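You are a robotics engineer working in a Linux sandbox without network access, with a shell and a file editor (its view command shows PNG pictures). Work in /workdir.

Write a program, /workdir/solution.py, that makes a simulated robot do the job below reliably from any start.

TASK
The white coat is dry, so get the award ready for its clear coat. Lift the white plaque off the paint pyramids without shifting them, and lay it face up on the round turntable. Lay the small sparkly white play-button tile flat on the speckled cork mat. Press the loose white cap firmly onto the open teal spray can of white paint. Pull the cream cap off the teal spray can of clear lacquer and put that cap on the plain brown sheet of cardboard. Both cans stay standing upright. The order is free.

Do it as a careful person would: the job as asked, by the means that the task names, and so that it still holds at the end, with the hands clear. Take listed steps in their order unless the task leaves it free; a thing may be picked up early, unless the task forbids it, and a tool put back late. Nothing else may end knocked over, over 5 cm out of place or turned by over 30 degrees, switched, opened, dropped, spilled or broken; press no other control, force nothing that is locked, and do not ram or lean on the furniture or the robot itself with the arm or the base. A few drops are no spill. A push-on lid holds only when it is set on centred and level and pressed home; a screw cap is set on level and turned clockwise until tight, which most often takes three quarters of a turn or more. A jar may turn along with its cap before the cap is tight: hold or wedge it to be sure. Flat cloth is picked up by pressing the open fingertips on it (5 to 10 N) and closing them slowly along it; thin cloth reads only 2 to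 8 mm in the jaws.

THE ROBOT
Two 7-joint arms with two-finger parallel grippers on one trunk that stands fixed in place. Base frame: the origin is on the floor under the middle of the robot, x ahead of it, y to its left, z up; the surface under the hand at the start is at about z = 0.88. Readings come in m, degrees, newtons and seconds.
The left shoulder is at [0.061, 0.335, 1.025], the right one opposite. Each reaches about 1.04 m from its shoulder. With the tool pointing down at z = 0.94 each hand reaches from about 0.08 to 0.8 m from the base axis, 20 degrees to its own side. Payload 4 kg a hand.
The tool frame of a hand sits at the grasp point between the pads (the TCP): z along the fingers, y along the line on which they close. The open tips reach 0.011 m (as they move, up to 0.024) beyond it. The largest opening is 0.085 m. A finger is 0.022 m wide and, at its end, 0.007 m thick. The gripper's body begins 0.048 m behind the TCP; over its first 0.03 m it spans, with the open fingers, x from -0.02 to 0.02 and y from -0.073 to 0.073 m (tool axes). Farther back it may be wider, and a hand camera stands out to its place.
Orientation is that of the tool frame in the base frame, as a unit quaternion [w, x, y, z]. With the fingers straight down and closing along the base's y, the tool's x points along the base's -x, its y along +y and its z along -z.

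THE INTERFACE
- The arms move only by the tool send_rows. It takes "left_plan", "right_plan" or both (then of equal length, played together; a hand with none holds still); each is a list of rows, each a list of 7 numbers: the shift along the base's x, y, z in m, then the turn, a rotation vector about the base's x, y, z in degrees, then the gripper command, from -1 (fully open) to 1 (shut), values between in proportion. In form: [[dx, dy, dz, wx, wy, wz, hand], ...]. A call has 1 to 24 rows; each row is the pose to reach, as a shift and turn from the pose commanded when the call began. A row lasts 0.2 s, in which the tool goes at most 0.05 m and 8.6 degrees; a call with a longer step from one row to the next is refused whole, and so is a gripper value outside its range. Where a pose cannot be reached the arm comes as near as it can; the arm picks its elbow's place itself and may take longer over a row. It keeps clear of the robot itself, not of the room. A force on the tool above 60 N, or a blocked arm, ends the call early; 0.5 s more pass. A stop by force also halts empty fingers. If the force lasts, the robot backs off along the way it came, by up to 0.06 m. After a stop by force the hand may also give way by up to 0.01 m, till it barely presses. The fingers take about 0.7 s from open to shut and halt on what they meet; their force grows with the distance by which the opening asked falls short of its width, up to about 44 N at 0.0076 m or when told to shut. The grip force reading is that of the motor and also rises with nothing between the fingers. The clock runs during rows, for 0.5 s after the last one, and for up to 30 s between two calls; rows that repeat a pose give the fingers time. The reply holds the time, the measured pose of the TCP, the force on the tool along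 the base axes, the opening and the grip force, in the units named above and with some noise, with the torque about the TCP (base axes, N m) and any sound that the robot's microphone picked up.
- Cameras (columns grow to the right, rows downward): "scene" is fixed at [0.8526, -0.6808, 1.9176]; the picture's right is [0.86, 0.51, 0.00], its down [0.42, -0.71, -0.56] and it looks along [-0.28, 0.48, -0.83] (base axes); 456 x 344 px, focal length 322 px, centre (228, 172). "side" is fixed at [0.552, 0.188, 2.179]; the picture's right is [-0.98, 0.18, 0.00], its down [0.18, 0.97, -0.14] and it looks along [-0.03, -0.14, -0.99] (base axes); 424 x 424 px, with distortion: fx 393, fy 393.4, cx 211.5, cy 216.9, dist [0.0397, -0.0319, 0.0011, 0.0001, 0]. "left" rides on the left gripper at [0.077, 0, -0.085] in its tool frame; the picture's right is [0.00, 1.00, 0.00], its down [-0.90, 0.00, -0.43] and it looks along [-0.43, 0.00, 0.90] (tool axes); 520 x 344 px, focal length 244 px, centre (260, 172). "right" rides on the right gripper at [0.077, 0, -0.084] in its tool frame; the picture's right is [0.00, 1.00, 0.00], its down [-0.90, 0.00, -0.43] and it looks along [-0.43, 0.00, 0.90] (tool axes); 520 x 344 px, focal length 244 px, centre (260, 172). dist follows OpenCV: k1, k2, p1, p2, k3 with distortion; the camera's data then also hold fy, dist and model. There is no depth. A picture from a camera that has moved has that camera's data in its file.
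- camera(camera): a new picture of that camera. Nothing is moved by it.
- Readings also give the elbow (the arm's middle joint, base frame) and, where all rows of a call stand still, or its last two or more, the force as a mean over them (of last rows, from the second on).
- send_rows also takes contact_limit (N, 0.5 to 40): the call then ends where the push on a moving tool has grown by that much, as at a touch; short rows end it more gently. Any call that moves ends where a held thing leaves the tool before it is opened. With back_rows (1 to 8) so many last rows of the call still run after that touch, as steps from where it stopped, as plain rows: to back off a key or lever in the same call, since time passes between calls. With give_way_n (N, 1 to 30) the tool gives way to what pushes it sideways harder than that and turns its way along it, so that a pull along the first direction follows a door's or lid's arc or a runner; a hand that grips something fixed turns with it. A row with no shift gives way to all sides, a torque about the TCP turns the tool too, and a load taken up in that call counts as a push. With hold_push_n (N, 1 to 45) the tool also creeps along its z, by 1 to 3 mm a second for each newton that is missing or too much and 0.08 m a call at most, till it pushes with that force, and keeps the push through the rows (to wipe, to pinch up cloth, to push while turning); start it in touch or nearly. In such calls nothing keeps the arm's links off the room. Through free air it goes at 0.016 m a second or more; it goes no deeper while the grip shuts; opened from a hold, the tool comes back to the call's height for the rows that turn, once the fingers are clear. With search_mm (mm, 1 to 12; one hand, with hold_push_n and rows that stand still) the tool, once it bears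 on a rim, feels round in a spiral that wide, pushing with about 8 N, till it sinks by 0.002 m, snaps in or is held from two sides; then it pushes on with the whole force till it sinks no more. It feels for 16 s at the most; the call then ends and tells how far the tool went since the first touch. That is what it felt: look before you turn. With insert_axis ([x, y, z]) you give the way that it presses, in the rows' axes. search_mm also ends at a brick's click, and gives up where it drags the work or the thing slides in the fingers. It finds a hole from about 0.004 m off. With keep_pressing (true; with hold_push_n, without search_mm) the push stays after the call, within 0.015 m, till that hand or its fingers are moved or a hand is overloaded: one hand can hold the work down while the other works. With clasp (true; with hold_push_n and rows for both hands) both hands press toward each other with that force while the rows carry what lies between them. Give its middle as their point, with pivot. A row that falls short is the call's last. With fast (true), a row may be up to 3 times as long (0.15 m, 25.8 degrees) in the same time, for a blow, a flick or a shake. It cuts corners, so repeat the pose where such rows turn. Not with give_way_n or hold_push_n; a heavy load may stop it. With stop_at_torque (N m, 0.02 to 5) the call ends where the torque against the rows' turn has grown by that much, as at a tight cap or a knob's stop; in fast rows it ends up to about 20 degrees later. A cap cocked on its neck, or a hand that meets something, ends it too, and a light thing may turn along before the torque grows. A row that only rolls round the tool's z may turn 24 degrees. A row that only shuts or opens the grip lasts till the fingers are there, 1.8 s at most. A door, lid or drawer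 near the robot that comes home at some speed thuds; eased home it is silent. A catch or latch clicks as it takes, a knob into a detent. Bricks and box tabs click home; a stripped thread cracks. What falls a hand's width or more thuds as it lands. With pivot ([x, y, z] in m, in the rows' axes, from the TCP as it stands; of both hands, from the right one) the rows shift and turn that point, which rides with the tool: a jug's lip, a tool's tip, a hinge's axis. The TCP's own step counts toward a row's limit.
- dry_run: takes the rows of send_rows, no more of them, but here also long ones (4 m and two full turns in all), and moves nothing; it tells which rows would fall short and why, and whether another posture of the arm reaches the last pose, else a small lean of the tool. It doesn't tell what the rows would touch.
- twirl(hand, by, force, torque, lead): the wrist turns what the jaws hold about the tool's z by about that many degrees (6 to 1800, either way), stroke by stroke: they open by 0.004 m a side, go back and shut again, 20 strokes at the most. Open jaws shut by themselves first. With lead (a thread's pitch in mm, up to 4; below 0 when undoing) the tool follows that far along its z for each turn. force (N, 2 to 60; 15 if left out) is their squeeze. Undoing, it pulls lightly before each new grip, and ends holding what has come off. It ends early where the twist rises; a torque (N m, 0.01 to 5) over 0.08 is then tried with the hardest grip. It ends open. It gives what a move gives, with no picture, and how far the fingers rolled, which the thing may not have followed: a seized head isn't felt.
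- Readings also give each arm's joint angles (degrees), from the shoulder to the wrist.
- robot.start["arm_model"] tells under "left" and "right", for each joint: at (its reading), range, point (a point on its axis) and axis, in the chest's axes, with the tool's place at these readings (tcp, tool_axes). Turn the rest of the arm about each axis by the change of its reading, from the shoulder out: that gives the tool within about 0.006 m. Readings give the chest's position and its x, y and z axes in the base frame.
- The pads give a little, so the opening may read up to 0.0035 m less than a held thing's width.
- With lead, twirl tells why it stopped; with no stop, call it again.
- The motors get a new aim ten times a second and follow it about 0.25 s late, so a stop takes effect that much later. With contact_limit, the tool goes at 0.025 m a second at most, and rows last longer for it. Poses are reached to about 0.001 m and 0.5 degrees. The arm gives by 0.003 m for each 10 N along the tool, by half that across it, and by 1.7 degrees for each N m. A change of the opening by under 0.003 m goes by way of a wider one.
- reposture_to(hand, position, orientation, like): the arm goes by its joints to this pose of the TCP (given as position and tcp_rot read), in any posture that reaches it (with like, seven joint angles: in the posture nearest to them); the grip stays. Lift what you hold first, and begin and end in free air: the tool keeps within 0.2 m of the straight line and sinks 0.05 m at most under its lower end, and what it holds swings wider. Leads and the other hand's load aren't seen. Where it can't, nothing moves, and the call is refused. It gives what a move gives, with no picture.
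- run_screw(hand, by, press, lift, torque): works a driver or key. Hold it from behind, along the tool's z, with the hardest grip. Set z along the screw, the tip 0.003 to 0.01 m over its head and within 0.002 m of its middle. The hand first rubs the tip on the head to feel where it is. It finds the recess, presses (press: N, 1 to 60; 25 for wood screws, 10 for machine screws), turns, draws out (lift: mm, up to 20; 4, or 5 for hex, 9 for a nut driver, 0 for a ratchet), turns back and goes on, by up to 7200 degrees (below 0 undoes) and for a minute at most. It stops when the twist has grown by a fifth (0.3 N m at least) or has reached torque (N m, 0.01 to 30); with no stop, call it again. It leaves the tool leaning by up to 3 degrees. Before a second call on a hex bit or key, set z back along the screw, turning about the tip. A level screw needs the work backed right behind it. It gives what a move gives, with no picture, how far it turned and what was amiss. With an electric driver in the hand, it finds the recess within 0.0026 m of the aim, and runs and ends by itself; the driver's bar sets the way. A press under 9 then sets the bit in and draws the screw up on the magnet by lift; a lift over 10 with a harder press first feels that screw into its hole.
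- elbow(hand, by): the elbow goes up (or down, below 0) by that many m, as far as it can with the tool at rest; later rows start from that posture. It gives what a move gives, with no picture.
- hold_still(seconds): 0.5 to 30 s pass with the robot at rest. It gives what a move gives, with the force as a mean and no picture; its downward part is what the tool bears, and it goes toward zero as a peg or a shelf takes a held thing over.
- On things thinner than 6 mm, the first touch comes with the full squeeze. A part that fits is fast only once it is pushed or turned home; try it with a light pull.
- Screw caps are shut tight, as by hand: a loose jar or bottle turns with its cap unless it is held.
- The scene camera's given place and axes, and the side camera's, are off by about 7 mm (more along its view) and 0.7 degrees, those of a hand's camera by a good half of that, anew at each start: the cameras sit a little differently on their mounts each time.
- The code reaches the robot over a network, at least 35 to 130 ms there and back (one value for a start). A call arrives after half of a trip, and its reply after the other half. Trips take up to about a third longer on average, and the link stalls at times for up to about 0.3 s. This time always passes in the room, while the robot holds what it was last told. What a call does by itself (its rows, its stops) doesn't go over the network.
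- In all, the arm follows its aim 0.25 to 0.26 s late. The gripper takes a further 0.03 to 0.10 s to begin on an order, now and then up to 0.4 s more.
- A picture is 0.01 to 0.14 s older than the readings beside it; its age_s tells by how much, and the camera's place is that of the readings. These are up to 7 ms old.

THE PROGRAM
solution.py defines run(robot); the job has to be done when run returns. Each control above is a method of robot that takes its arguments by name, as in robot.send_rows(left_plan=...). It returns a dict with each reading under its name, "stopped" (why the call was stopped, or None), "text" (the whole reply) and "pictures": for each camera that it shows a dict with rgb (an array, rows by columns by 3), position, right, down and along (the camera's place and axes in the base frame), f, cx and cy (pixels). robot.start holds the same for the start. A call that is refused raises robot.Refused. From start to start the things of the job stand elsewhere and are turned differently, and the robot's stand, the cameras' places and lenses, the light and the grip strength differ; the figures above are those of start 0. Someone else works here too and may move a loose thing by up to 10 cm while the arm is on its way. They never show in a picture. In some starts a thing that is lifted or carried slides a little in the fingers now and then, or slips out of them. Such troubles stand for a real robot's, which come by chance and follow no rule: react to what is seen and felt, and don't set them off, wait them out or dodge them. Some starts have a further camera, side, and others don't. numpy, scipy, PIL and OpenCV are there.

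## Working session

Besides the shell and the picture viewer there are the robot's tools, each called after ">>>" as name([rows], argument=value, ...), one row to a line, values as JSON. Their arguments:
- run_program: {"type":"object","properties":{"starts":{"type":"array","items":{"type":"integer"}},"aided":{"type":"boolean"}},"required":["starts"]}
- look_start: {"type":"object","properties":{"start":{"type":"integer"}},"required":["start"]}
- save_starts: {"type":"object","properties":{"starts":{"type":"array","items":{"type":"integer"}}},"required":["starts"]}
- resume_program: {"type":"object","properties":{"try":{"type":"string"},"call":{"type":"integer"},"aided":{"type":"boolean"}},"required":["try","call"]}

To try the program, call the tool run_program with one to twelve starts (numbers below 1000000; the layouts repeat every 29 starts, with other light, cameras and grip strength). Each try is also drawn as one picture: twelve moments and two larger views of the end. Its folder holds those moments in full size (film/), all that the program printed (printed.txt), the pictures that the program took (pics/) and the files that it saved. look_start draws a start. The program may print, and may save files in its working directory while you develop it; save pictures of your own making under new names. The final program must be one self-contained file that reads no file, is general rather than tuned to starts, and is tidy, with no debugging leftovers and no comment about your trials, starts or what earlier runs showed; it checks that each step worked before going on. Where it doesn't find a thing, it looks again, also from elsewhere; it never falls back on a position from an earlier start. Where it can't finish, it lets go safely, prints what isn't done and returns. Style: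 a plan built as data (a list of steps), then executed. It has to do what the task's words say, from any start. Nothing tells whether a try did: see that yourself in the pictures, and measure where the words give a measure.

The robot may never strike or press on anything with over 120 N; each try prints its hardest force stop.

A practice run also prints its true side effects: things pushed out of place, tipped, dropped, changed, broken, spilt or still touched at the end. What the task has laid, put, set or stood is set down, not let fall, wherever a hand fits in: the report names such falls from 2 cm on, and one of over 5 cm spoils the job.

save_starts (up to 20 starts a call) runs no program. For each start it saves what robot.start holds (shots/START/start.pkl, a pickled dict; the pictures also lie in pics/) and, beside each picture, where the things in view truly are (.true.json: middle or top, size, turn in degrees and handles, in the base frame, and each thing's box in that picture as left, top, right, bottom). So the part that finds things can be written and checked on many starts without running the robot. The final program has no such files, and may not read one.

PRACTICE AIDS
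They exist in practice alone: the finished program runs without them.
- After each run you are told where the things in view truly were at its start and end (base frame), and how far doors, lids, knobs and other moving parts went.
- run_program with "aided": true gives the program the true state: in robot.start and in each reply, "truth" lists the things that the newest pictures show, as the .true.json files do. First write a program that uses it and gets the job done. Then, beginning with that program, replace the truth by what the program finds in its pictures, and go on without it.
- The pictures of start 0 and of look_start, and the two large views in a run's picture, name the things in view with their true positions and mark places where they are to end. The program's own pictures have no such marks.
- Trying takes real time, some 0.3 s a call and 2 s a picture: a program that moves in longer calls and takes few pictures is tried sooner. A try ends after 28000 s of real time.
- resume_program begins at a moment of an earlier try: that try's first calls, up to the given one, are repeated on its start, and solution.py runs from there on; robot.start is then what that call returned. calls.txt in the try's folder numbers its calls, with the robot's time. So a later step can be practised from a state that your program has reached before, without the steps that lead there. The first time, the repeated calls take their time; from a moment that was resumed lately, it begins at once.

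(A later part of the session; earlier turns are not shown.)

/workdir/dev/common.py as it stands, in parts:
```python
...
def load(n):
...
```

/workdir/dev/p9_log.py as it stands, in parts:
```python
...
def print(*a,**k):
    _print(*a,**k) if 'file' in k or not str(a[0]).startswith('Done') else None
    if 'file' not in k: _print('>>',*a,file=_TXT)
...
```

>>> run_program(starts=[1015,1016,1017,1018,1019,1020,1021,1022,1023,1024,1025,1026])

```text
start 1015: the program ran to its end; ended at 329 s after 220 calls; force stops 0; side effects: none; picture: runs/026_start1015/film.png
truly, at the start (base frame, m): painted plaque middle [0.589, -0.023, 0.936], turned -90.0 degrees; turntable top [0.46, -0.25, 0.909], turned -90.0 degrees; opal play button middle [0.39, 0.07, 0.883], turned -90.0 degrees; cork mat top [0.437, 0.451, 0.885], turned 84.0 degrees; white paint spray can middle [0.705, 0.265, 0.97], turned -105.0 degrees; lacquer spray can middle [0.848, -0.271, 0.97], turned 62.0 degrees; cardboard scrap middle [0.433, -0.489, 0.881], turned 158.0 degrees; turntable plate middle [0.46, -0.25, 0.902], turned to 0.0 degrees (shut 0.0, open 360.0); paint pyramid middle [0.543, -0.085, 0.903], turned -79.0 degrees; paint pyramid middle [0.526, 0.02, 0.903], turned -91.0 degrees; spray can cap middle [0.44, 0.2, 0.905], turned -90.0 degrees; paint pyramid middle [0.667, -0.084, 0.903], turned -82.0 degrees; paint pyramid middle [0.648, 0.03, 0.903], turned -52.0 degrees; white paint nozzle middle [0.705, 0.265, 1.072], slid to -0.0 (shut 0.0, open 0.003); used tape loop middle [0.621, -0.284, 0.888], turned -95.0 degrees
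truly, at the end (base frame, m): painted plaque middle [0.459, -0.251, 0.918], turned -90.0 degrees; turntable top [0.46, -0.25, 0.909], turned -90.0 degrees; opal play button middle [0.437, 0.451, 0.888], turned -73.0 degrees; cork mat top [0.437, 0.451, 0.885], turned 84.0 degrees; white paint spray can middle [0.705, 0.265, 0.97], turned -104.0 degrees; lacquer spray can middle [0.849, -0.271, 0.97], turned 63.0 degrees; cardboard scrap middle [0.433, -0.489, 0.881], turned 158.0 degrees; spray can cap middle [0.433, -0.491, 0.906], turned 22.0 degrees; cork mat middle [0.437, 0.451, 0.882], turned 85.0 degrees; mixing cup middle [0.625, 0.565, 0.908], turned -90.0 degrees
truly, parts that move: turntable plate turns from 0 (shut) to 360 (open) degrees: 0 at the start, 0 to 0 on the way, -0 at the end; white paint nozzle slides from 0 (shut) to 3 (open) mm: -0 at the start, -0 to -0 on the way, -0 at the end; glue gun trigger slides from 0 (shut) to 10 (open) mm: -0 at the start, -0 to -0 on the way, -0 at the end; lacquer nozzle slides from 0 (shut) to 3 (open) mm: -0 at the start, -0 to -0 on the way, -0 at the end
Trouble: the tile has slipped from the fingers.
Done: press the white cap onto the can of white paint
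Done: lay the tile on the cork mat
Done: lay the plaque on the turntable
Done: pull the cream cap off the can of lacquer
Done: put the cream cap on the cardboard
Done: leave the can of lacquer standing in its place

start 1016: the program ran to its end; ended at 292 s after 188 calls; force stops 0; side effects: none; picture: runs/026_start1016/film.png
truly, at the start (base frame, m): painted plaque middle [0.539, 0.027, 0.936], turned -90.0 degrees; turntable top [0.41, -0.2, 0.909], turned -90.0 degrees; opal play button middle [0.374, 0.151, 0.883], turned 101.0 degrees; cork mat top [0.411, 0.504, 0.885], turned 0.0 degrees; white paint spray can middle [0.618, 0.269, 0.97], turned -99.0 degrees; lacquer spray can middle [0.668, -0.277, 0.97], turned -1.0 degrees; cardboard scrap middle [0.489, -0.617, 0.881], turned -70.0 degrees; white paint nozzle middle [0.618, 0.269, 1.072], slid to -0.0 (shut 0.0, open 0.003); spray can cap middle [0.39, 0.25, 0.905], turned -90.0 degrees; turntable plate middle [0.41, -0.2, 0.902], turned to 0.0 degrees (shut 0.0, open 360.0); paint pyramid middle [0.493, -0.035, 0.903], turned -79.0 degrees; paint pyramid middle [0.476, 0.07, 0.903], turned -91.0 degrees; paint pyramid middle [0.598, 0.08, 0.903], turned -52.0 degrees; paint pyramid middle [0.617, -0.034, 0.903], turned -82.0 degrees; spray can cap middle [0.668, -0.277, 1.061], turned -1.0 degrees; used tape loop middle [0.571, -0.234, 0.888], turned -95.0 degrees
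truly, at the end (base frame, m): painted plaque middle [0.41, -0.2, 0.918], turned -90.0 degrees; turntable top [0.41, -0.2, 0.909], turned -90.0 degrees; opal play button middle [0.411, 0.502, 0.888], turned 115.0 degrees; cork mat top [0.411, 0.504, 0.885], turned 0.0 degrees; white paint spray can middle [0.618, 0.269, 0.97], turned -99.0 degrees; lacquer spray can middle [0.667, -0.278, 0.97], turned -2.0 degrees; cardboard scrap middle [0.489, -0.617, 0.881], turned -70.0 degrees; spray can cap middle [0.491, -0.618, 0.906], turned 4.0 degrees; cork mat middle [0.411, 0.504, 0.882], turned 2.0 degrees; mixing cup middle [0.575, 0.615, 0.908], turned -90.0 degrees
truly, parts that move: white paint nozzle slides from 0 (shut) to 3 (open) mm: -0 at the start, -0 to -0 on the way, -0 at the end; turntable plate turns from 0 (shut) to 360 (open) degrees: 0 at the start, -0.1 to 0 on the way, -0.1 at the end; lacquer nozzle slides from 0 (shut) to 3 (open) mm: -0 at the start, -0 to -0 on the way, -0 at the end
Done: press the white cap onto the can of white paint
Done: lay the tile on the cork mat
Done: lay the plaque on the turntable
Done: pull the cream cap off the can of lacquer
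Done: put the cream cap on the cardboard
Done: leave the can of lacquer standing in its place

start 1017: the program ran to its end; ended at 283 s after 190 calls; force stops 0; side effects: none; picture: runs/026_start1017/film.png
truly, at the start (base frame, m): painted plaque middle [0.539, -0.023, 0.936], turned -90.0 degrees; turntable top [0.41, -0.25, 0.909], turned -90.0 degrees; opal play button middle [0.361, 0.097, 0.883], turned 7.0 degrees; cork mat top [0.499, 0.366, 0.885], turned -89.0 degrees; white paint spray can middle [0.751, 0.115, 0.97], turned 95.0 degrees; lacquer spray can middle [0.794, -0.326, 0.97], turned 172.0 degrees; cardboard scrap middle [0.435, -0.563, 0.881], turned 114.0 degrees; spray can cap middle [0.39, 0.2, 0.905], turned -90.0 degrees; turntable plate middle [0.41, -0.25, 0.902], turned to 0.0 degrees (shut 0.0, open 360.0); paint pyramid middle [0.493, -0.085, 0.903], turned -79.0 degrees; paint pyramid middle [0.476, 0.02, 0.903], turned -91.0 degrees; paint pyramid middle [0.598, 0.03, 0.903], turned -52.0 degrees; paint pyramid middle [0.617, -0.084, 0.903], turned -82.0 degrees; used tape loop middle [0.571, -0.284, 0.888], turned -95.0 degrees; cork mat middle [0.499, 0.366, 0.882], turned -87.0 degrees; white paint nozzle middle [0.751, 0.115, 1.072], slid to -0.0 (shut 0.0, open 0.003)
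truly, at the end (base frame, m): painted plaque middle [0.411, -0.253, 0.918], turned -90.0 degrees; turntable top [0.41, -0.25, 0.909], turned -90.0 degrees; opal play button middle [0.5, 0.367, 0.888], turned 7.0 degrees; cork mat top [0.499, 0.366, 0.885], turned -89.0 degrees; white paint spray can middle [0.751, 0.115, 0.97], turned 95.0 degrees; lacquer spray can middle [0.794, -0.326, 0.97], turned 172.0 degrees; cardboard scrap middle [0.435, -0.563, 0.881], turned 114.0 degrees; spray can cap middle [0.432, -0.559, 0.906], turned 171.0 degrees; mixing cup middle [0.575, 0.565, 0.908], turned -90.0 degrees; cork mat middle [0.499, 0.366, 0.882], turned -87.0 degrees; resin mould middle [0.59, 0.725, 0.888], turned -90.0 degrees
truly, parts that move: turntable plate turns from 0 (shut) to 360 (open) degrees: 0 at the start, 0 to 0 on the way, -0 at the end; white paint nozzle slides from 0 (shut) to 3 (open) mm: -0 at the start, -0 to -0 on the way, -0 at the end; glue gun switch slides from 0 (shut) to 8 (open) mm: 0 at the start, 0 to 0 on the way, 0 at the end; lacquer nozzle slides from 0 (shut) to 3 (open) mm: -0 at the start, -0 to -0 on the way, -0 at the end
Done: press the white cap onto the can of white paint
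Done: lay the tile on the cork mat
Done: lay the plaque on the turntable
Done: pull the cream cap off the can of lacquer
Done: put the cream cap on the cardboard
Done: leave the can of lacquer standing in its place

start 1018: the program ran to its end; ended at 338 s after 234 calls; force stops 0; side effects: none; picture: runs/026_start1018/film.png
truly, at the start (base frame, m): painted plaque middle [0.539, -0.023, 0.936], turned -90.0 degrees; turntable top [0.41, -0.25, 0.909], turned -90.0 degrees; opal play button middle [0.524, 0.139, 0.883], turned 6.0 degrees; cork mat top [0.407, 0.429, 0.885], turned -86.0 degrees; white paint spray can middle [0.624, 0.298, 0.97], turned 25.0 degrees; lacquer spray can middle [0.762, -0.325, 0.97], turned 71.0 degrees; cardboard scrap middle [0.511, -0.533, 0.881], turned 15.0 degrees; turntable plate middle [0.41, -0.25, 0.902], turned to 0.0 degrees (shut 0.0, open 360.0); paint pyramid middle [0.493, -0.085, 0.903], turned -79.0 degrees; spray can cap middle [0.39, 0.2, 0.905], turned -90.0 degrees; paint pyramid middle [0.476, 0.02, 0.903], turned -91.0 degrees; white paint nozzle middle [0.624, 0.298, 1.072], slid to -0.0 (shut 0.0, open 0.003); paint pyramid middle [0.617, -0.084, 0.903], turned -82.0 degrees; used tape loop middle [0.571, -0.284, 0.888], turned -95.0 degrees; paint pyramid middle [0.598, 0.03, 0.903], turned -52.0 degrees; cork mat middle [0.407, 0.429, 0.882], turned -84.0 degrees
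truly, at the end (base frame, m): painted plaque middle [0.408, -0.249, 0.918], turned -90.0 degrees; turntable top [0.41, -0.25, 0.909], turned -90.0 degrees; opal play button middle [0.408, 0.429, 0.888], turned 6.0 degrees; cork mat top [0.407, 0.429, 0.885], turned -86.0 degrees; white paint spray can middle [0.624, 0.298, 0.97], turned 25.0 degrees; lacquer spray can middle [0.761, -0.326, 0.97], turned 72.0 degrees; cardboard scrap middle [0.502, -0.55, 0.881], turned 15.0 degrees; spray can cap middle [0.503, -0.549, 0.906], turned 66.0 degrees; cork mat middle [0.407, 0.429, 0.882], turned -84.0 degrees; mixing cup middle [0.575, 0.565, 0.908], turned -90.0 degrees
truly, parts that move: turntable plate turns from 0 (shut) to 360 (open) degrees: 0 at the start, 0 to 0.5 on the way, 0.5 at the end; white paint nozzle slides from 0 (shut) to 3 (open) mm: -0 at the start, -0 to -0 on the way, -0 at the end; glue gun switch slides from 0 (shut) to 8 (open) mm: 0 at the start, 0 to 0 on the way, 0 at the end; glue gun trigger slides from 0 (shut) to 10 (open) mm: -0 at the start, -0 to -0 on the way, -0 at the end; lacquer nozzle slides from 0 (shut) to 3 (open) mm: -0 at the start, -0 to -0 on the way, -0 at the end
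Trouble: the tile has slipped from the fingers.
Trouble: the cream cap has slid far in the fingers.
Done: press the white cap onto the can of white paint
Done: lay the tile on the cork mat
Done: lay the plaque on the turntable
Done: pull the cream cap off the can of lacquer
Done: put the cream cap on the cardboard
Done: leave the can of lacquer standing in its place

start 1019: the program ran to its end; ended at 272 s after 191 calls; force stops 0; side effects: none; picture: runs/026_start1019/film.png
truly, at the start (base frame, m): painted plaque middle [0.489, -0.023, 0.936], turned -90.0 degrees; turntable top [0.36, -0.25, 0.909], turned -90.0 degrees; opal play button middle [0.256, 0.071, 0.883], turned 6.0 degrees; cork mat top [0.335, 0.466, 0.885], turned 179.0 degrees; white paint spray can middle [0.521, 0.37, 0.97], turned -6.0 degrees; lacquer spray can middle [0.524, -0.46, 0.97], turned 41.0 degrees; cardboard scrap middle [0.363, -0.486, 0.881], turned -90.0 degrees; spray can cap middle [0.34, 0.2, 0.905], turned -90.0 degrees; turntable plate middle [0.36, -0.25, 0.902], turned to 0.0 degrees (shut 0.0, open 360.0); paint pyramid middle [0.443, -0.085, 0.903], turned -79.0 degrees; white paint nozzle middle [0.521, 0.37, 1.072], slid to -0.0 (shut 0.0, open 0.003); paint pyramid middle [0.426, 0.02, 0.903], turned -91.0 degrees; paint pyramid middle [0.548, 0.03, 0.903], turned -52.0 degrees; paint pyramid middle [0.567, -0.084, 0.903], turned -82.0 degrees; used tape loop middle [0.521, -0.284, 0.888], turned -95.0 degrees; spray can cap middle [0.524, -0.46, 1.061], turned 41.0 degrees
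truly, at the end (base frame, m): painted plaque middle [0.361, -0.251, 0.918], turned -90.0 degrees; turntable top [0.36, -0.25, 0.909], turned -90.0 degrees; opal play button middle [0.335, 0.465, 0.888], turned 6.0 degrees; cork mat top [0.335, 0.466, 0.885], turned 179.0 degrees; white paint spray can middle [0.52, 0.37, 0.97], turned -6.0 degrees; lacquer spray can middle [0.525, -0.46, 0.97], turned 42.0 degrees; cardboard scrap middle [0.363, -0.486, 0.881], turned -90.0 degrees; spray can cap middle [0.364, -0.489, 0.906], turned 46.0 degrees; white paint nozzle middle [0.52, 0.37, 1.072], slid to -0.0 (shut 0.0, open 0.003); spray can cap middle [0.52, 0.37, 1.061], turned -85.0 degrees; cork mat middle [0.335, 0.466, 0.882], turned -180.0 degrees; mixing cup middle [0.525, 0.565, 0.908], turned -90.0 degrees; resin mould middle [0.54, 0.725, 0.888], turned -90.0 degrees; glue gun switch middle [0.693, 0.615, 1.001], slid to 0.0 (shut 0.0, open 0.008)
truly, parts that move: turntable plate turns from 0 (shut) to 360 (open) degrees: 0 at the start, 0 to 0 on the way, -0 at the end; white paint nozzle slides from 0 (shut) to 3 (open) mm: -0 at the start, -0 to -0 on the way, -0 at the end; glue gun switch slides from 0 (shut) to 8 (open) mm: 0 at the start, 0 to 0 on the way, 0 at the end; glue gun trigger slides from 0 (shut) to 10 (open) mm: -0 at the start, -0 to -0 on the way, -0 at the end; lacquer nozzle slides from 0 (shut) to 3 (open) mm: -0 at the start, -0 to -0 on the way, -0 at the end
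Done: press the white cap onto the can of white paint
Done: lay the tile on the cork mat
Done: lay the plaque on the turntable
Done: pull the cream cap off the can of lacquer
Done: put the cream cap on the cardboard
Done: leave the can of lacquer standing in its place

start 1020: the program ran to its end; ended at 337 s after 223 calls; force stops 0; side effects: none; picture: runs/026_start1020/film.png
truly, at the start (base frame, m): painted plaque middle [0.589, -0.023, 0.936], turned -90.0 degrees; turntable top [0.46, -0.25, 0.909], turned -90.0 degrees; opal play button middle [0.415, 0.094, 0.883], turned -166.0 degrees; cork mat top [0.502, 0.391, 0.885], turned 82.0 degrees; white paint spray can middle [0.714, 0.286, 0.97], turned -20.0 degrees; lacquer spray can middle [0.707, -0.197, 0.97], turned 76.0 degrees; cardboard scrap middle [0.404, -0.549, 0.881], turned 0.0 degrees; turntable plate middle [0.46, -0.25, 0.902], turned to 0.0 degrees (shut 0.0, open 360.0); spray can cap middle [0.44, 0.2, 0.905], turned -90.0 degrees; paint pyramid middle [0.543, -0.085, 0.903], turned -79.0 degrees; paint pyramid middle [0.526, 0.02, 0.903], turned -91.0 degrees; spray can cap middle [0.707, -0.197, 1.061], turned 76.0 degrees; paint pyramid middle [0.667, -0.084, 0.903], turned -82.0 degrees; white paint nozzle middle [0.714, 0.286, 1.072], slid to -0.0 (shut 0.0, open 0.003); used tape loop middle [0.621, -0.284, 0.888], turned -95.0 degrees; paint pyramid middle [0.648, 0.03, 0.903], turned -52.0 degrees
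truly, at the end (base frame, m): painted plaque middle [0.461, -0.249, 0.918], turned -90.0 degrees; turntable top [0.46, -0.25, 0.909], turned -90.0 degrees; opal play button middle [0.502, 0.391, 0.888], turned -166.0 degrees; cork mat top [0.502, 0.391, 0.885], turned 82.0 degrees; white paint spray can middle [0.714, 0.285, 0.97], turned -18.0 degrees; lacquer spray can middle [0.707, -0.197, 0.97], turned 76.0 degrees; cardboard scrap middle [0.404, -0.549, 0.881], turned 0.0 degrees; spray can cap middle [0.405, -0.549, 0.906], turned 76.0 degrees; cork mat middle [0.502, 0.391, 0.882], turned 83.0 degrees; mixing cup middle [0.625, 0.565, 0.908], turned -90.0 degrees
truly, parts that move: turntable plate turns from 0 (shut) to 360 (open) degrees: 0 at the start, 0 to 0.1 on the way, 0.1 at the end; white paint nozzle slides from 0 (shut) to 3 (open) mm: -0 at the start, -0 to -0 on the way, -0 at the end; glue gun trigger slides from 0 (shut) to 10 (open) mm: -0 at the start, -0 to -0 on the way, -0 at the end; lacquer nozzle slides from 0 (shut) to 3 (open) mm: -0 at the start, -0 to -0 on the way, -0 at the end
Trouble: the white cap has slipped from the fingers.
Done: press the white cap onto the can of white paint
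Done: lay the tile on the cork mat
Done: lay the plaque on the turntable
Done: pull the cream cap off the can of lacquer
Done: put the cream cap on the cardboard
Done: leave the can of lacquer standing in its place

start 1021: the program ran to its end; ended at 397 s after 246 calls; force stops 0; side effects: card scrap was pushed out of place; picture: runs/026_start1021/film.png
truly, at the start (base frame, m): painted plaque middle [0.539, -0.023, 0.936], turned -90.0 degrees; turntable top [0.41, -0.25, 0.909], turned -90.0 degrees; opal play button middle [0.327, 0.074, 0.883], turned 89.0 degrees; cork mat top [0.382, 0.48, 0.885], turned -109.0 degrees; white paint spray can middle [0.509, 0.218, 0.97], turned 86.0 degrees; lacquer spray can middle [0.741, -0.218, 0.97], turned -177.0 degrees; cardboard scrap middle [0.439, -0.612, 0.881], turned -58.0 degrees; white paint nozzle middle [0.509, 0.218, 1.072], slid to -0.0 (shut 0.0, open 0.003); spray can cap middle [0.39, 0.2, 0.905], turned -90.0 degrees; turntable plate middle [0.41, -0.25, 0.902], turned to 0.0 degrees (shut 0.0, open 360.0); paint pyramid middle [0.493, -0.085, 0.903], turned -79.0 degrees; paint pyramid middle [0.476, 0.02, 0.903], turned -91.0 degrees; paint pyramid middle [0.617, -0.084, 0.903], turned -82.0 degrees; used tape loop middle [0.571, -0.284, 0.888], turned -95.0 degrees; paint pyramid middle [0.598, 0.03, 0.903], turned -52.0 degrees; spray can cap middle [0.741, -0.218, 1.061], turned -177.0 degrees
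truly, at the end (base frame, m): painted plaque middle [0.41, -0.249, 0.918], turned -90.0 degrees; turntable top [0.41, -0.25, 0.909], turned -90.0 degrees; opal play button middle [0.38, 0.482, 0.888], turned 115.0 degrees; cork mat top [0.382, 0.48, 0.885], turned -109.0 degrees; white paint spray can middle [0.509, 0.218, 0.97], turned 86.0 degrees; lacquer spray can middle [0.743, -0.216, 0.97], turned -176.0 degrees; cardboard scrap middle [0.389, -0.672, 0.881], turned -58.0 degrees; spray can cap middle [0.39, -0.672, 0.906], turned -171.0 degrees; cork mat middle [0.382, 0.48, 0.882], turned -107.0 degrees; mixing cup middle [0.575, 0.565, 0.908], turned -90.0 degrees
truly, parts that move: white paint nozzle slides from 0 (shut) to 3 (open) mm: -0 at the start, -0 to -0 on the way, -0 at the end; turntable plate turns from 0 (shut) to 360 (open) degrees: 0 at the start, -0.2 to 0 on the way, -0.2 at the end; glue gun switch slides from 0 (shut) to 8 (open) mm: 0 at the start, 0 to 0 on the way, 0 at the end; lacquer nozzle slides from 0 (shut) to 3 (open) mm: -0 at the start, -0 to -0 on the way, -0 at the end
Trouble: the tile has slipped from the fingers.
Trouble: the cream cap has slipped from the fingers.
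Done: press the white cap onto the can of white paint
Done: lay the tile on the cork mat
Done: lay the plaque on the turntable
Done: pull the cream cap off the can of lacquer
Done: put the cream cap on the cardboard
Done: leave the can of lacquer standing in its place

start 1022: the program ran to its end; ended at 296 s after 197 calls; force stops 0; side effects: none; picture: runs/026_start1022/film.png
truly, at the start (base frame, m): painted plaque middle [0.439, 0.077, 0.936], turned -90.0 degrees; turntable top [0.31, -0.15, 0.909], turned -90.0 degrees; opal play button middle [0.218, 0.197, 0.883], turned 109.0 degrees; cork mat top [0.28, 0.533, 0.885], turned 115.0 degrees; white paint spray can middle [0.629, 0.357, 0.97], turned 108.0 degrees; lacquer spray can middle [0.502, -0.479, 0.97], turned 161.0 degrees; cardboard scrap middle [0.306, -0.467, 0.881], turned 98.0 degrees; turntable plate middle [0.31, -0.15, 0.902], turned to 0.0 degrees (shut 0.0, open 360.0); paint pyramid middle [0.393, 0.015, 0.903], turned -79.0 degrees; used tape loop middle [0.471, -0.184, 0.888], turned -95.0 degrees; paint pyramid middle [0.517, 0.016, 0.903], turned -82.0 degrees; spray can cap middle [0.29, 0.3, 0.905], turned -90.0 degrees; paint pyramid middle [0.376, 0.12, 0.903], turned -91.0 degrees; paint pyramid middle [0.498, 0.13, 0.903], turned -52.0 degrees; white paint nozzle middle [0.629, 0.357, 1.072], slid to -0.0 (shut 0.0, open 0.003); spray can cap middle [0.502, -0.479, 1.061], turned 161.0 degrees
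truly, at the end (base frame, m): painted plaque middle [0.311, -0.148, 0.918], turned -90.0 degrees; turntable top [0.31, -0.15, 0.909], turned -90.0 degrees; opal play button middle [0.28, 0.533, 0.888], turned 131.0 degrees; cork mat top [0.28, 0.533, 0.885], turned 115.0 degrees; white paint spray can middle [0.629, 0.357, 0.97], turned 108.0 degrees; lacquer spray can middle [0.502, -0.479, 0.97], turned 161.0 degrees; cardboard scrap middle [0.306, -0.467, 0.881], turned 98.0 degrees; lacquer nozzle middle [0.502, -0.479, 1.072], slid to -0.0 (shut 0.0, open 0.003); spray can cap middle [0.304, -0.466, 0.906], turned 106.0 degrees; cork mat middle [0.28, 0.533, 0.882], turned 116.0 degrees; mixing cup middle [0.475, 0.665, 0.908], turned -90.0 degrees; spray can cap middle [0.235, -0.95, 1.061], turned -75.0 degrees; white paint nozzle middle [0.629, 0.357, 1.072], slid to -0.0 (shut 0.0, open 0.003); spray can cap middle [0.629, 0.357, 1.061], turned -94.0 degrees; grey primer spray can middle [0.235, -0.95, 0.97], turned -75.0 degrees; resin mould middle [0.49, 0.825, 0.888], turned -90.0 degrees
truly, parts that move: turntable plate turns from 0 (shut) to 360 (open) degrees: 0 at the start, 0 to 0.4 on the way, 0.3 at the end; white paint nozzle slides from 0 (shut) to 3 (open) mm: -0 at the start, -0 to -0 on the way, -0 at the end; glue gun switch slides from 0 (shut) to 8 (open) mm: 0 at the start, 0 to 0 on the way, 0 at the end; glue gun trigger slides from 0 (shut) to 10 (open) mm: -0 at the start, -0 to -0 on the way, -0 at the end; lacquer nozzle slides from 0 (shut) to 3 (open) mm: -0 at the start, -0 to -0 on the way, -0 at the end
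Done: press the white cap onto the can of white paint
Done: lay the tile on the cork mat
Done: lay the plaque on the turntable
Done: pull the cream cap off the can of lacquer
Done: put the cream cap on the cardboard
Done: leave the can of lacquer standing in its place

start 1023: the program ran to its end; ended at 360 s after 261 calls; force stops 0; side effects: none; picture: runs/026_start1023/film.png
truly, at the start (base frame, m): painted plaque middle [0.589, -0.073, 0.936], turned -90.0 degrees; turntable top [0.46, -0.3, 0.909], turned -90.0 degrees; opal play button middle [0.349, 0.082, 0.883], turned 78.0 degrees; cork mat top [0.442, 0.577, 0.885], turned 77.0 degrees; white paint spray can middle [0.57, 0.199, 0.97], turned -74.0 degrees; lacquer spray can middle [0.784, -0.495, 0.97], turned 54.0 degrees; cardboard scrap middle [0.506, -0.534, 0.881], turned 98.0 degrees; white paint nozzle middle [0.57, 0.199, 1.072], slid to -0.0 (shut 0.0, open 0.003); spray can cap middle [0.44, 0.15, 0.905], turned -90.0 degrees; turntable plate middle [0.46, -0.3, 0.902], turned to 0.0 degrees (shut 0.0, open 360.0); paint pyramid middle [0.543, -0.135, 0.903], turned -79.0 degrees; paint pyramid middle [0.526, -0.03, 0.903], turned -91.0 degrees; paint pyramid middle [0.667, -0.134, 0.903], turned -82.0 degrees; used tape loop middle [0.621, -0.334, 0.888], turned -95.0 degrees; paint pyramid middle [0.648, -0.02, 0.903], turned -52.0 degrees
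truly, at the end (base frame, m): painted plaque middle [0.461, -0.3, 0.918], turned -90.0 degrees; turntable top [0.46, -0.3, 0.909], turned -90.0 degrees; opal play button middle [0.441, 0.579, 0.888], turned 122.0 degrees; cork mat top [0.442, 0.577, 0.885], turned 77.0 degrees; white paint spray can middle [0.57, 0.199, 0.97], turned -73.0 degrees; lacquer spray can middle [0.785, -0.495, 0.97], turned 54.0 degrees; cardboard scrap middle [0.506, -0.534, 0.881], turned 98.0 degrees; cork mat middle [0.442, 0.577, 0.882], turned 79.0 degrees; spray can cap middle [0.506, -0.531, 0.906], turned 52.0 degrees
truly, parts that move: white paint nozzle slides from 0 (shut) to 3 (open) mm: -0 at the start, -0 to -0 on the way, -0 at the end; turntable plate turns from 0 (shut) to 360 (open) degrees: 0 at the start, 0 to 0.1 on the way, 0.1 at the end; glue gun trigger slides from 0 (shut) to 10 (open) mm: -0 at the start, -0 to -0 on the way, -0 at the end; lacquer nozzle slides from 0 (shut) to 3 (open) mm: -0 at the start, -0 to -0 on the way, -0 at the end
Done: press the white cap onto the can of white paint
Done: lay the tile on the cork mat
Done: lay the plaque on the turntable
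Done: pull the cream cap off the can of lacquer
Done: put the cream cap on the cardboard
Done: leave the can of lacquer standing in its place

start 1024: the program ran to its end; ended at 362 s after 260 calls; force stops 0; side effects: none; picture: runs/026_start1024/film.png
truly, at the start (base frame, m): painted plaque middle [0.439, -0.023, 0.936], turned -90.0 degrees; turntable top [0.31, -0.25, 0.909], turned -90.0 degrees; opal play button middle [0.264, 0.076, 0.883], turned -19.0 degrees; cork mat top [0.297, 0.496, 0.885], turned 165.0 degrees; white paint spray can middle [0.541, 0.322, 0.97], turned -37.0 degrees; lacquer spray can middle [0.668, -0.545, 0.97], turned -171.0 degrees; cardboard scrap middle [0.339, -0.596, 0.881], turned 175.0 degrees; spray can cap middle [0.29, 0.2, 0.905], turned -90.0 degrees; paint pyramid middle [0.393, -0.085, 0.903], turned -79.0 degrees; white paint nozzle middle [0.541, 0.322, 1.072], slid to -0.0 (shut 0.0, open 0.003); paint pyramid middle [0.376, 0.02, 0.903], turned -91.0 degrees; turntable plate middle [0.31, -0.25, 0.902], turned to 0.0 degrees (shut 0.0, open 360.0); paint pyramid middle [0.517, -0.084, 0.903], turned -82.0 degrees; paint pyramid middle [0.498, 0.03, 0.903], turned -52.0 degrees; used tape loop middle [0.471, -0.284, 0.888], turned -95.0 degrees
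truly, at the end (base frame, m): painted plaque middle [0.311, -0.25, 0.918], turned -90.0 degrees; turntable top [0.31, -0.25, 0.909], turned -90.0 degrees; opal play button middle [0.297, 0.496, 0.888], turned -19.0 degrees; cork mat top [0.297, 0.496, 0.885], turned 165.0 degrees; white paint spray can middle [0.541, 0.322, 0.97], turned -37.0 degrees; lacquer spray can middle [0.669, -0.545, 0.97], turned -171.0 degrees; cardboard scrap middle [0.339, -0.596, 0.881], turned 175.0 degrees; spray can cap middle [0.338, -0.596, 0.906], turned 174.0 degrees; cork mat middle [0.297, 0.496, 0.882], turned 166.0 degrees; mixing cup middle [0.475, 0.565, 0.908], turned -90.0 degrees; spray can cap middle [0.541, 0.322, 1.061], turned -92.0 degrees; resin mould middle [0.49, 0.725, 0.888], turned -90.0 degrees; lid middle [0.65, 0.735, 1.008], turned -80.0 degrees; hot glue gun middle [0.625, 0.615, 0.949], turned 180.0 degrees
truly, parts that move: white paint nozzle slides from 0 (shut) to 3 (open) mm: -0 at the start, -0 to -0 on the way, -0 at the end; turntable plate turns from 0 (shut) to 360 (open) degrees: 0 at the start, -0.1 to 0 on the way, -0.1 at the end; glue gun switch slides from 0 (shut) to 8 (open) mm: 0 at the start, 0 to 0 on the way, 0 at the end; glue gun trigger slides from 0 (shut) to 10 (open) mm: -0 at the start, -0 to -0 on the way, -0 at the end; lacquer nozzle slides from 0 (shut) to 3 (open) mm: -0 at the start, -0 to -0 on the way, -0 at the end
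Done: press the white cap onto the can of white paint
Done: lay the tile on the cork mat
Done: lay the plaque on the turntable
Done: pull the cream cap off the can of lacquer
Done: put the cream cap on the cardboard
Done: leave the can of lacquer standing in its place

start 1025: the program ran to its end; ended at 426 s after 292 calls; force stops 0; side effects: none; picture: runs/026_start1025/film.png
truly, at the start (base frame, m): painted plaque middle [0.489, -0.023, 0.936], turned -90.0 degrees; turntable top [0.36, -0.25, 0.909], turned -90.0 degrees; opal play button middle [0.33, 0.092, 0.883], turned 114.0 degrees; cork mat top [0.347, 0.389, 0.885], turned 5.0 degrees; white paint spray can middle [0.538, 0.161, 0.97], turned -158.0 degrees; lacquer spray can middle [0.605, -0.595, 0.97], turned -138.0 degrees; cardboard scrap middle [0.33, -0.523, 0.881], turned 39.0 degrees; white paint nozzle middle [0.538, 0.161, 1.072], slid to -0.0 (shut 0.0, open 0.003); spray can cap middle [0.34, 0.2, 0.905], turned -90.0 degrees; paint pyramid middle [0.426, 0.02, 0.903], turned -91.0 degrees; turntable plate middle [0.36, -0.25, 0.902], turned to 0.0 degrees (shut 0.0, open 360.0); paint pyramid middle [0.443, -0.085, 0.903], turned -79.0 degrees; paint pyramid middle [0.548, 0.03, 0.903], turned -52.0 degrees; used tape loop middle [0.521, -0.283, 0.888], turned -95.0 degrees; paint pyramid middle [0.567, -0.084, 0.903], turned -82.0 degrees; cork mat middle [0.347, 0.389, 0.882], turned 6.0 degrees
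truly, at the end (base frame, m): painted plaque middle [0.36, -0.249, 0.918], turned -90.0 degrees; turntable top [0.36, -0.25, 0.909], turned -90.0 degrees; opal play button middle [0.346, 0.389, 0.888], turned 112.0 degrees; cork mat top [0.347, 0.389, 0.885], turned 5.0 degrees; white paint spray can middle [0.538, 0.161, 0.97], turned -158.0 degrees; lacquer spray can middle [0.605, -0.596, 0.97], turned -140.0 degrees; cardboard scrap middle [0.33, -0.523, 0.881], turned 39.0 degrees; spray can cap middle [0.332, -0.522, 0.906], turned -169.0 degrees; mixing cup middle [0.525, 0.565, 0.908], turned -90.0 degrees; cork mat middle [0.347, 0.389, 0.882], turned 6.0 degrees; resin mould middle [0.54, 0.725, 0.888], turned -90.0 degrees
truly, parts that move: white paint nozzle slides from 0 (shut) to 3 (open) mm: -0 at the start, -0 to -0 on the way, -0 at the end; turntable plate turns from 0 (shut) to 360 (open) degrees: 0 at the start, -0.1 to 0 on the way, -0.1 at the end; glue gun switch slides from 0 (shut) to 8 (open) mm: 0 at the start, 0 to 0 on the way, 0 at the end; lacquer nozzle slides from 0 (shut) to 3 (open) mm: -0 at the start, -0 to -0 on the way, -0 at the end
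Trouble: the tile has slipped from the fingers.
Done: press the white cap onto the can of white paint
Done: lay the tile on the cork mat
Done: lay the plaque on the turntable
Done: pull the cream cap off the can of lacquer
Done: put the cream cap on the cardboard
Done: leave the can of lacquer standing in its place

start 1026: the program ran to its end; ended at 353 s after 222 calls; force stops 0; side effects: none; picture: runs/026_start1026/film.png
truly, at the start (base frame, m): painted plaque middle [0.589, 0.027, 0.936], turned -90.0 degrees; turntable top [0.46, -0.2, 0.909], turned -90.0 degrees; opal play button middle [0.39, 0.12, 0.883], turned -90.0 degrees; cork mat top [0.446, 0.509, 0.885], turned 91.0 degrees; white paint spray can middle [0.62, 0.454, 0.97], turned -72.0 degrees; lacquer spray can middle [0.664, -0.312, 0.97], turned -107.0 degrees; cardboard scrap middle [0.474, -0.488, 0.881], turned -75.0 degrees; spray can cap middle [0.44, 0.25, 0.905], turned -90.0 degrees; white paint nozzle middle [0.62, 0.454, 1.072], slid to -0.0 (shut 0.0, open 0.003); turntable plate middle [0.46, -0.2, 0.902], turned to 0.0 degrees (shut 0.0, open 360.0); paint pyramid middle [0.543, -0.035, 0.903], turned -79.0 degrees; paint pyramid middle [0.526, 0.07, 0.903], turned -91.0 degrees; cork mat middle [0.446, 0.509, 0.882], turned 92.0 degrees; spray can cap middle [0.664, -0.312, 1.061], turned -107.0 degrees; paint pyramid middle [0.648, 0.08, 0.903], turned -52.0 degrees; paint pyramid middle [0.667, -0.034, 0.903], turned -82.0 degrees
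truly, at the end (base frame, m): painted plaque middle [0.46, -0.199, 0.918], turned -90.0 degrees; turntable top [0.46, -0.2, 0.909], turned -90.0 degrees; opal play button middle [0.445, 0.51, 0.888], turned -66.0 degrees; cork mat top [0.446, 0.509, 0.885], turned 91.0 degrees; white paint spray can middle [0.62, 0.454, 0.97], turned -72.0 degrees; lacquer spray can middle [0.666, -0.311, 0.97], turned -106.0 degrees; cardboard scrap middle [0.474, -0.488, 0.881], turned -75.0 degrees; spray can cap middle [0.474, -0.491, 0.906], turned -100.0 degrees; cork mat middle [0.446, 0.509, 0.882], turned 92.0 degrees; white paint nozzle middle [0.62, 0.454, 1.072], slid to -0.0 (shut 0.0, open 0.003); spray can cap middle [0.62, 0.454, 1.061], turned -81.0 degrees; mixing cup middle [0.625, 0.615, 0.908], turned -90.0 degrees
truly, parts that move: white paint nozzle slides from 0 (shut) to 3 (open) mm: -0 at the start, -0 to -0 on the way, -0 at the end; turntable plate turns from 0 (shut) to 360 (open) degrees: 0 at the start, 0 to 0.1 on the way, 0.1 at the end; glue gun trigger slides from 0 (shut) to 10 (open) mm: -0 at the start, -0 to -0 on the way, -0 at the end; lacquer nozzle slides from 0 (shut) to 3 (open) mm: -0 at the start, -0 to -0 on the way, -0 at the end
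Trouble: the tile has slipped from the fingers.
Done: press the white cap onto the can of white paint
Done: lay the tile on the cork mat
Done: lay the plaque on the turntable
Done: pull the cream cap off the can of lacquer
Done: put the cream cap on the cardboard
Done: leave the can of lacquer standing in its place
```

View /workdir/runs/026_start1021/film.png

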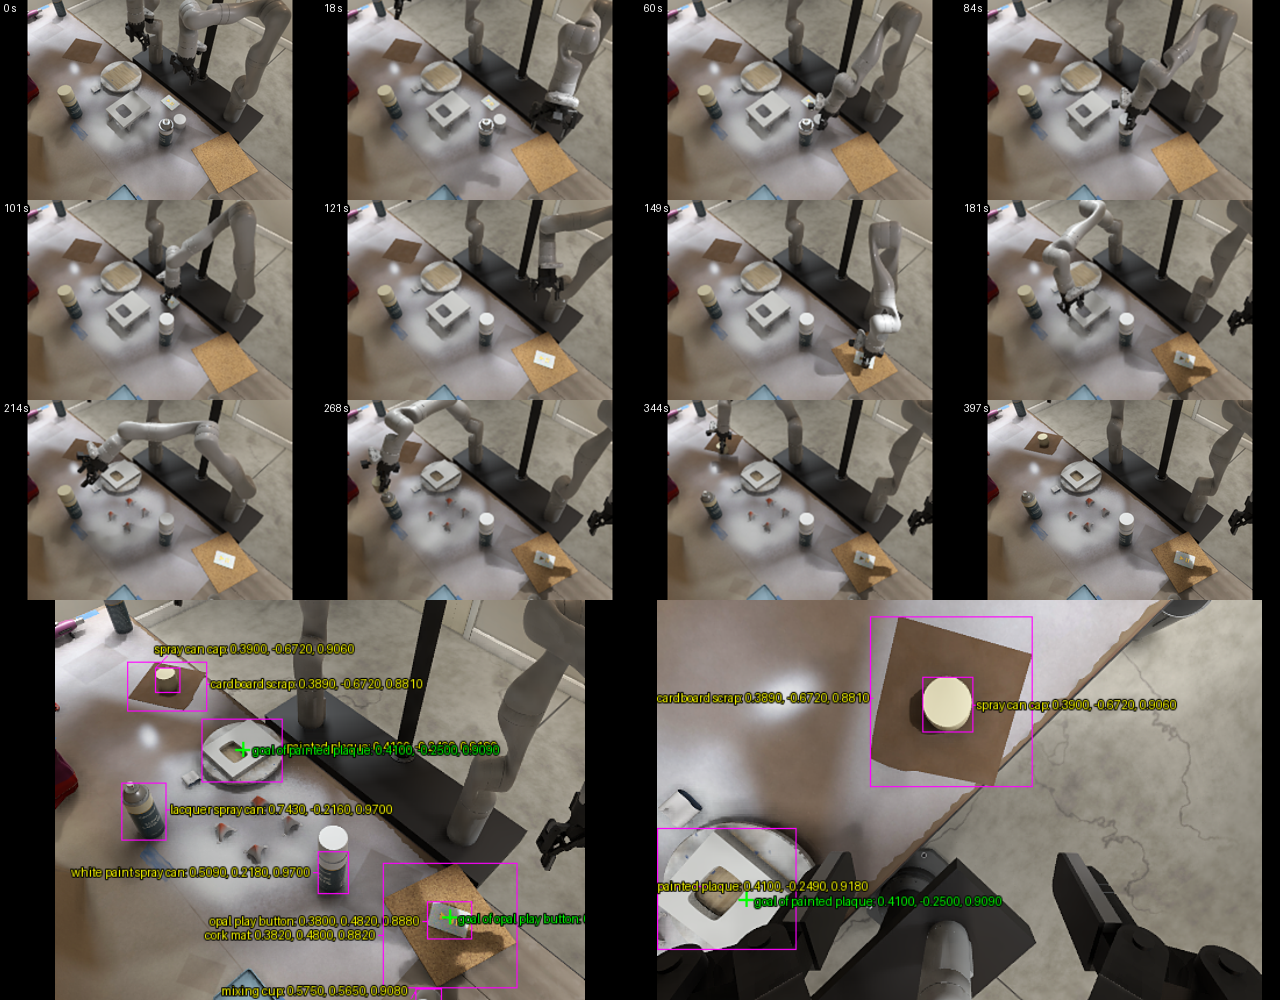

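```bash
cd /workdir/runs/026_start1021; ls film pics | head -120 | tr '\n' ' '; echo; sed -n 1,5p calls.txt | cut -c1-200; wc -l calls.txt; cd /workdir; grep -l "card scrap" -r shots --include=*.json | head -3; grep -h -o '"name": "[^"]*"' -r shots --include=*.true.json | sort | uniq -c | sort -rn | head -50
```

```text
film: 00_0s.png 01_18s.png 02_60s.png 03_84s.png 04_101s.png 05_121s.png 06_149s.png 07_181s.png 08_214s.png 09_268s.png 10_344s.png 11_397s.png  pics: 000_left.json 000_left.png 000_right.json 000_right.png 000_scene.json 000_scene.png 000_side.json 000_side.png 002_left.json 002_left.png 005_right.json 005_right.png 007_left.json 007_left.png 010_right.json 010_right.png 012_left.json 012_left.png 014_right.json 014_right.png 016_left.json 016_left.png 019_right.json 019_right.png 026_left.json 026_left.png 028_left.json 028_left.png 037_left.json 037_left.png 041_left.json 041_left.png 043_left.json 043_left.png 045_left.json 045_left.png 048_left.json 048_left.png 056_left.json 056_left.png 060_left.json 060_left.png 062_left.json 062_left.png 072_left.json 072_left.png 081_left.json 081_left.png 086_left.json 086_left.png 089_left.json 089_left.png 094_left.json 094_left.png 097_left.json 097_left.png 107_left.json 107_left.png 111_left.json 111_left.png 112_left.json 112_left.png 120_left.json 120_left.png 127_right.json 127_right.png 129_right.json 129_right.png 138_right.json 138_right.png 142_right.json 142_right.png 143_right.json 143_right.png 151_right.json 151_right.png 158_left.json 158_left.png 169_left.json 169_left.png 171_left.json 171_left.png 181_right.json 181_right.png 183_right.json 183_right.png 193_right.json 193_right.png 212_right.json 212_right.png 215_right.json 215_right.png 218_right.json 218_right.png 222_right.json 222_right.png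 224_right.json 224_right.png 233_right.json 233_right.png 236_right.json 236_right.png 237_right.json 237_right.png 240_right.json 
1 2.9 s send_rows
2 2.9 s camera
3 5.8 s send_rows
4 5.8 s camera
5 8.7 s send_rows
245 calls.txt
    632 "name": "paint pyramid"
    236 "name": "cork mat"
    224 "name": "spray can cap"
    160 "name": "white paint spray can"
    160 "name": "turntable"
    160 "name": "turntable plate"
    160 "name": "painted plaque"
    160 "name": "opal play button"
    160 "name": "lacquer spray can"
    160 "name": "cardboard scrap"
    148 "name": "white paint nozzle"
    140 "name": "used tape loop"
```

```bash
cd /workdir/runs/026_start1021; sed -n 183,245p calls.txt | tr '\n' ';' | sed 's/send_rows/sr/g'; echo; ls pics | grep png | tail -16 | tr '\n' ' '; python3 - <<'E'
import json,glob,cv2,numpy as np
fs=[f for f in sorted(glob.glob('pics/*_right.png')) if int(f[5:8])>=151]
ims=[]
for f in fs:
    im=cv2.imread(f); j=json.load(open(f[:-4]+'.json'))
    print(f,np.round(j['position'],3),np.round(j['along'],2))
    # draw the cardboard's start (green) and end (red) outline
    for (cx,cy),col in (((0.439,-0.612),(0,255,0)),((0.389,-0.672),(0,0,255))):
        a=np.radians(-58); R=np.array([[np.cos(a),-np.sin(a)],[np.sin(a),np.cos(a)]])
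        P=np.array([[*(R@(sx*0.1,sy*0.097)+(cx,cy)),0.881] for sx,sy in((1,1),(1,-1),(-1,-1),(-1,1))])-j['position']
        z=P@j['along']
        if (z>0.02).all():
            px=np.c_[j['cx']+j['f']*(P@j['right'])/z,j['cy']+j['f']*(P@j['down'])/z]
            cv2.polylines(im,[px.astype(np.int32)],True,col,1)
    cv2.putText(im,f[5:8],(5,20),0,0.7,(0,255,255),2); ims.append(im)
while len(ims)%3: ims.append(ims[0]*0)
cv2.imwrite('/workdir/dev/m.png',np.vstack([np.hstack(ims[i:i+3]) for i in range(0,len(ims),3)]))
E
```

```text
183 301.7 s sr;184 301.8 s camera;185 302.0 s dry_run;186 304.0 s sr;187 304.0 s camera;188 326.1 s dry_run;189 328.7 s sr;190 328.8 s camera;191 332.6 s sr;192 332.7 s camera;193 337.0 s sr;194 339.4 s sr;195 340.2 s sr;196 341.4 s sr;197 342.8 s sr;198 343.7 s sr;199 345.1 s sr;200 345.2 s camera;201 348.3 s dry_run;202 349.1 s sr;203 349.2 s camera;204 350.1 s camera;205 353.1 s dry_run;206 354.9 s sr;207 354.9 s camera;208 355.9 s camera;209 357.5 s sr;210 358.3 s sr;211 360.6 s sr;212 361.8 s sr;213 362.9 s sr;214 363.9 s sr;215 364.0 s camera;216 364.6 s dry_run;217 366.6 s sr;218 366.8 s dry_run;219 369.3 s sr;220 369.4 s camera;221 370.2 s dry_run;222 372.4 s sr;223 372.4 s camera;224 373.0 s dry_run;225 373.8 s sr;226 373.8 s camera;227 374.8 s dry_run;228 377.0 s sr;229 377.1 s dry_run;230 379.8 s sr;231 379.8 s camera;232 381.9 s dry_run;233 382.7 s sr;234 382.8 s camera;235 383.4 s dry_run;236 386.0 s sr;237 386.1 s camera;238 386.7 s dry_run;239 390.3 s sr;240 390.4 s camera;241 391.0 s dry_run;242 394.6 s sr;243 394.6 s camera;244 395.6 s dry_run;245 396.9 s sr;
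222_right.png 224_right.png 233_right.png 236_right.png 237_right.png 240_right.png 241_right.png 249_right.png 254_left.png 257_left.png 260_left.png 265_right.png 269_right.png 272_right.png 275_right.png 278_right.png pics/151_right.png [ 0.482 -0.202  1.134] [ 0.   -0.3  -0.95]
pics/181_right.png [ 0.717 -0.208  1.27 ] [ 0.08 -0.03 -1.  ]
pics/183_right.png [ 0.739 -0.214  1.234] [ 0.08 -0.03 -1.  ]
pics/193_right.png [ 0.766 -0.225  1.25 ] [ 0.08 -0.03 -1.  ]
pics/212_right.png [ 0.438 -0.591  1.272] [-0.04  0.17 -0.98]
pics/215_right.png [ 0.368 -0.561  1.261] [-0.01  0.   -1.  ]
pics/218_right.png [ 0.417 -0.617  1.271] [-0.18 -0.02 -0.98]
pics/222_right.png [ 0.463 -0.62   1.112] [-0.14  0.09 -0.99]
pics/224_right.png [ 0.471 -0.628  1.075] [-0.14  0.09 -0.99]
pics/233_right.png [ 0.483 -0.636  1.046] [-0.14  0.09 -0.99]
pics/236_right.png [ 0.479 -0.644  1.044] [-0.13  0.09 -0.99]
pics/237_right.png [ 0.479 -0.644  1.045] [-0.13  0.09 -0.99]
pics/240_right.png [ 0.43  -0.702  1.044] [-0.13  0.09 -0.99]
pics/241_right.png [ 0.43  -0.702  1.044] [-0.13  0.09 -0.99]
pics/249_right.png [ 0.406 -0.686  1.11 ] [-0.13  0.09 -0.99]
pics/265_right.png [ 0.353 -0.263  1.229] [-0. -0. -1.]
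pics/269_right.png [ 0.351 -0.264  1.205] [-0. -0. -1.]
pics/272_right.png [ 0.349 -0.631  1.214] [-0.01  0.   -1.  ]
pics/275_right.png [ 0.683 -0.228  1.292] [-0.   -0.01 -1.  ]
pics/278_right.png [ 0.35  -0.632  1.187] [-0.01  0.   -1.  ]
```

View /workdir/dev/m.png

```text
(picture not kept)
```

```bash
cd /workdir/runs; grep -o "\[cardboard \[[^]]*\]->\[[^]]*\] yaw [-0-9.]*" */trace.txt | python3 -c "
import sys,re,numpy as np
for l in sys.stdin:
    n=[float(x) for x in re.findall(r'-?\d+\.\d+',l.split('[cardboard')[1])]
    print(l.split('/')[0], n[:2],n[3:5],'moved %.3f'%np.hypot(n[3]-n[0],n[4]-n[1]),'yaw',n[6:])
"; echo; grep -o "\[\(mat\|turntable\|white can\|tile\|white cap\) \[[^]]*\]->\[[^]]*\] yaw [-0-9.]*" 0{19,20,21,22,25}*/trace.txt | grep "\[mat\|\[turntable" | head; sed -n 160,183p 026_start1021/calls.txt | tr '\n' ';'
```

```text
009_start15 [0.43, -0.737] [0.408, -0.765] moved 0.036 yaw [-46.0]
025_start47 [0.373, -0.569] [0.366, -0.579] moved 0.012 yaw [57.0]

022_start144/trace.txt:[mat [0.33, 0.459, 0.882]->[0.327, 0.45, 0.882] yaw 5.0
022_start144/trace.txt:[mat [0.327, 0.45, 0.882]->[0.325, 0.434, 0.882] yaw 7.0
022_start144/trace.txt:[mat [0.325, 0.434, 0.882]->[0.323, 0.421, 0.882] yaw 9.0
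022_start144/trace.txt:[mat [0.323, 0.421, 0.882]->[0.321, 0.409, 0.882] yaw 10.0
160 249.1 s send_rows;161 250.3 s send_rows;162 251.3 s send_rows;163 253.5 s send_rows;164 254.9 s send_rows;165 254.9 s camera;166 256.7 s send_rows;167 257.9 s send_rows;168 258.9 s send_rows;169 259.1 s dry_run;170 263.9 s send_rows;171 265.8 s send_rows;172 268.1 s elbow;173 270.0 s dry_run;174 274.7 s send_rows;175 276.4 s send_rows;176 277.6 s send_rows;177 279.6 s send_rows;178 295.9 s reposture_to;179 296.1 s dry_run;180 299.3 s send_rows;181 299.4 s camera;182 299.6 s dry_run;183 301.7 s send_rows;grep: 019*/trace.txt: No such file or directory
grep: 020*/trace.txt: No such file or directory
```

```bash
cd /workdir; cat > dev/probe.py <<'E'
import numpy as np
def run(robot):
    s=robot.start
    print({k:s.get(k) for k in ('time','right_position','right_opening','right_force','right_elbow','right_joint angles','left_position','left_elbow','stopped','heard')})
    for c in ('scene','side','right'):
        r=robot.camera(camera=c)
        print(c,[(t['name'],t.get('centre'),t.get('yaw')) for t in r.get('truth',[]) if 'cardboard' in t['name'] or (t['name']=='spray can cap' and t['centre'][1]<0)])
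E
cp dev/probe.py solution.py
```

```text
(no output)
```

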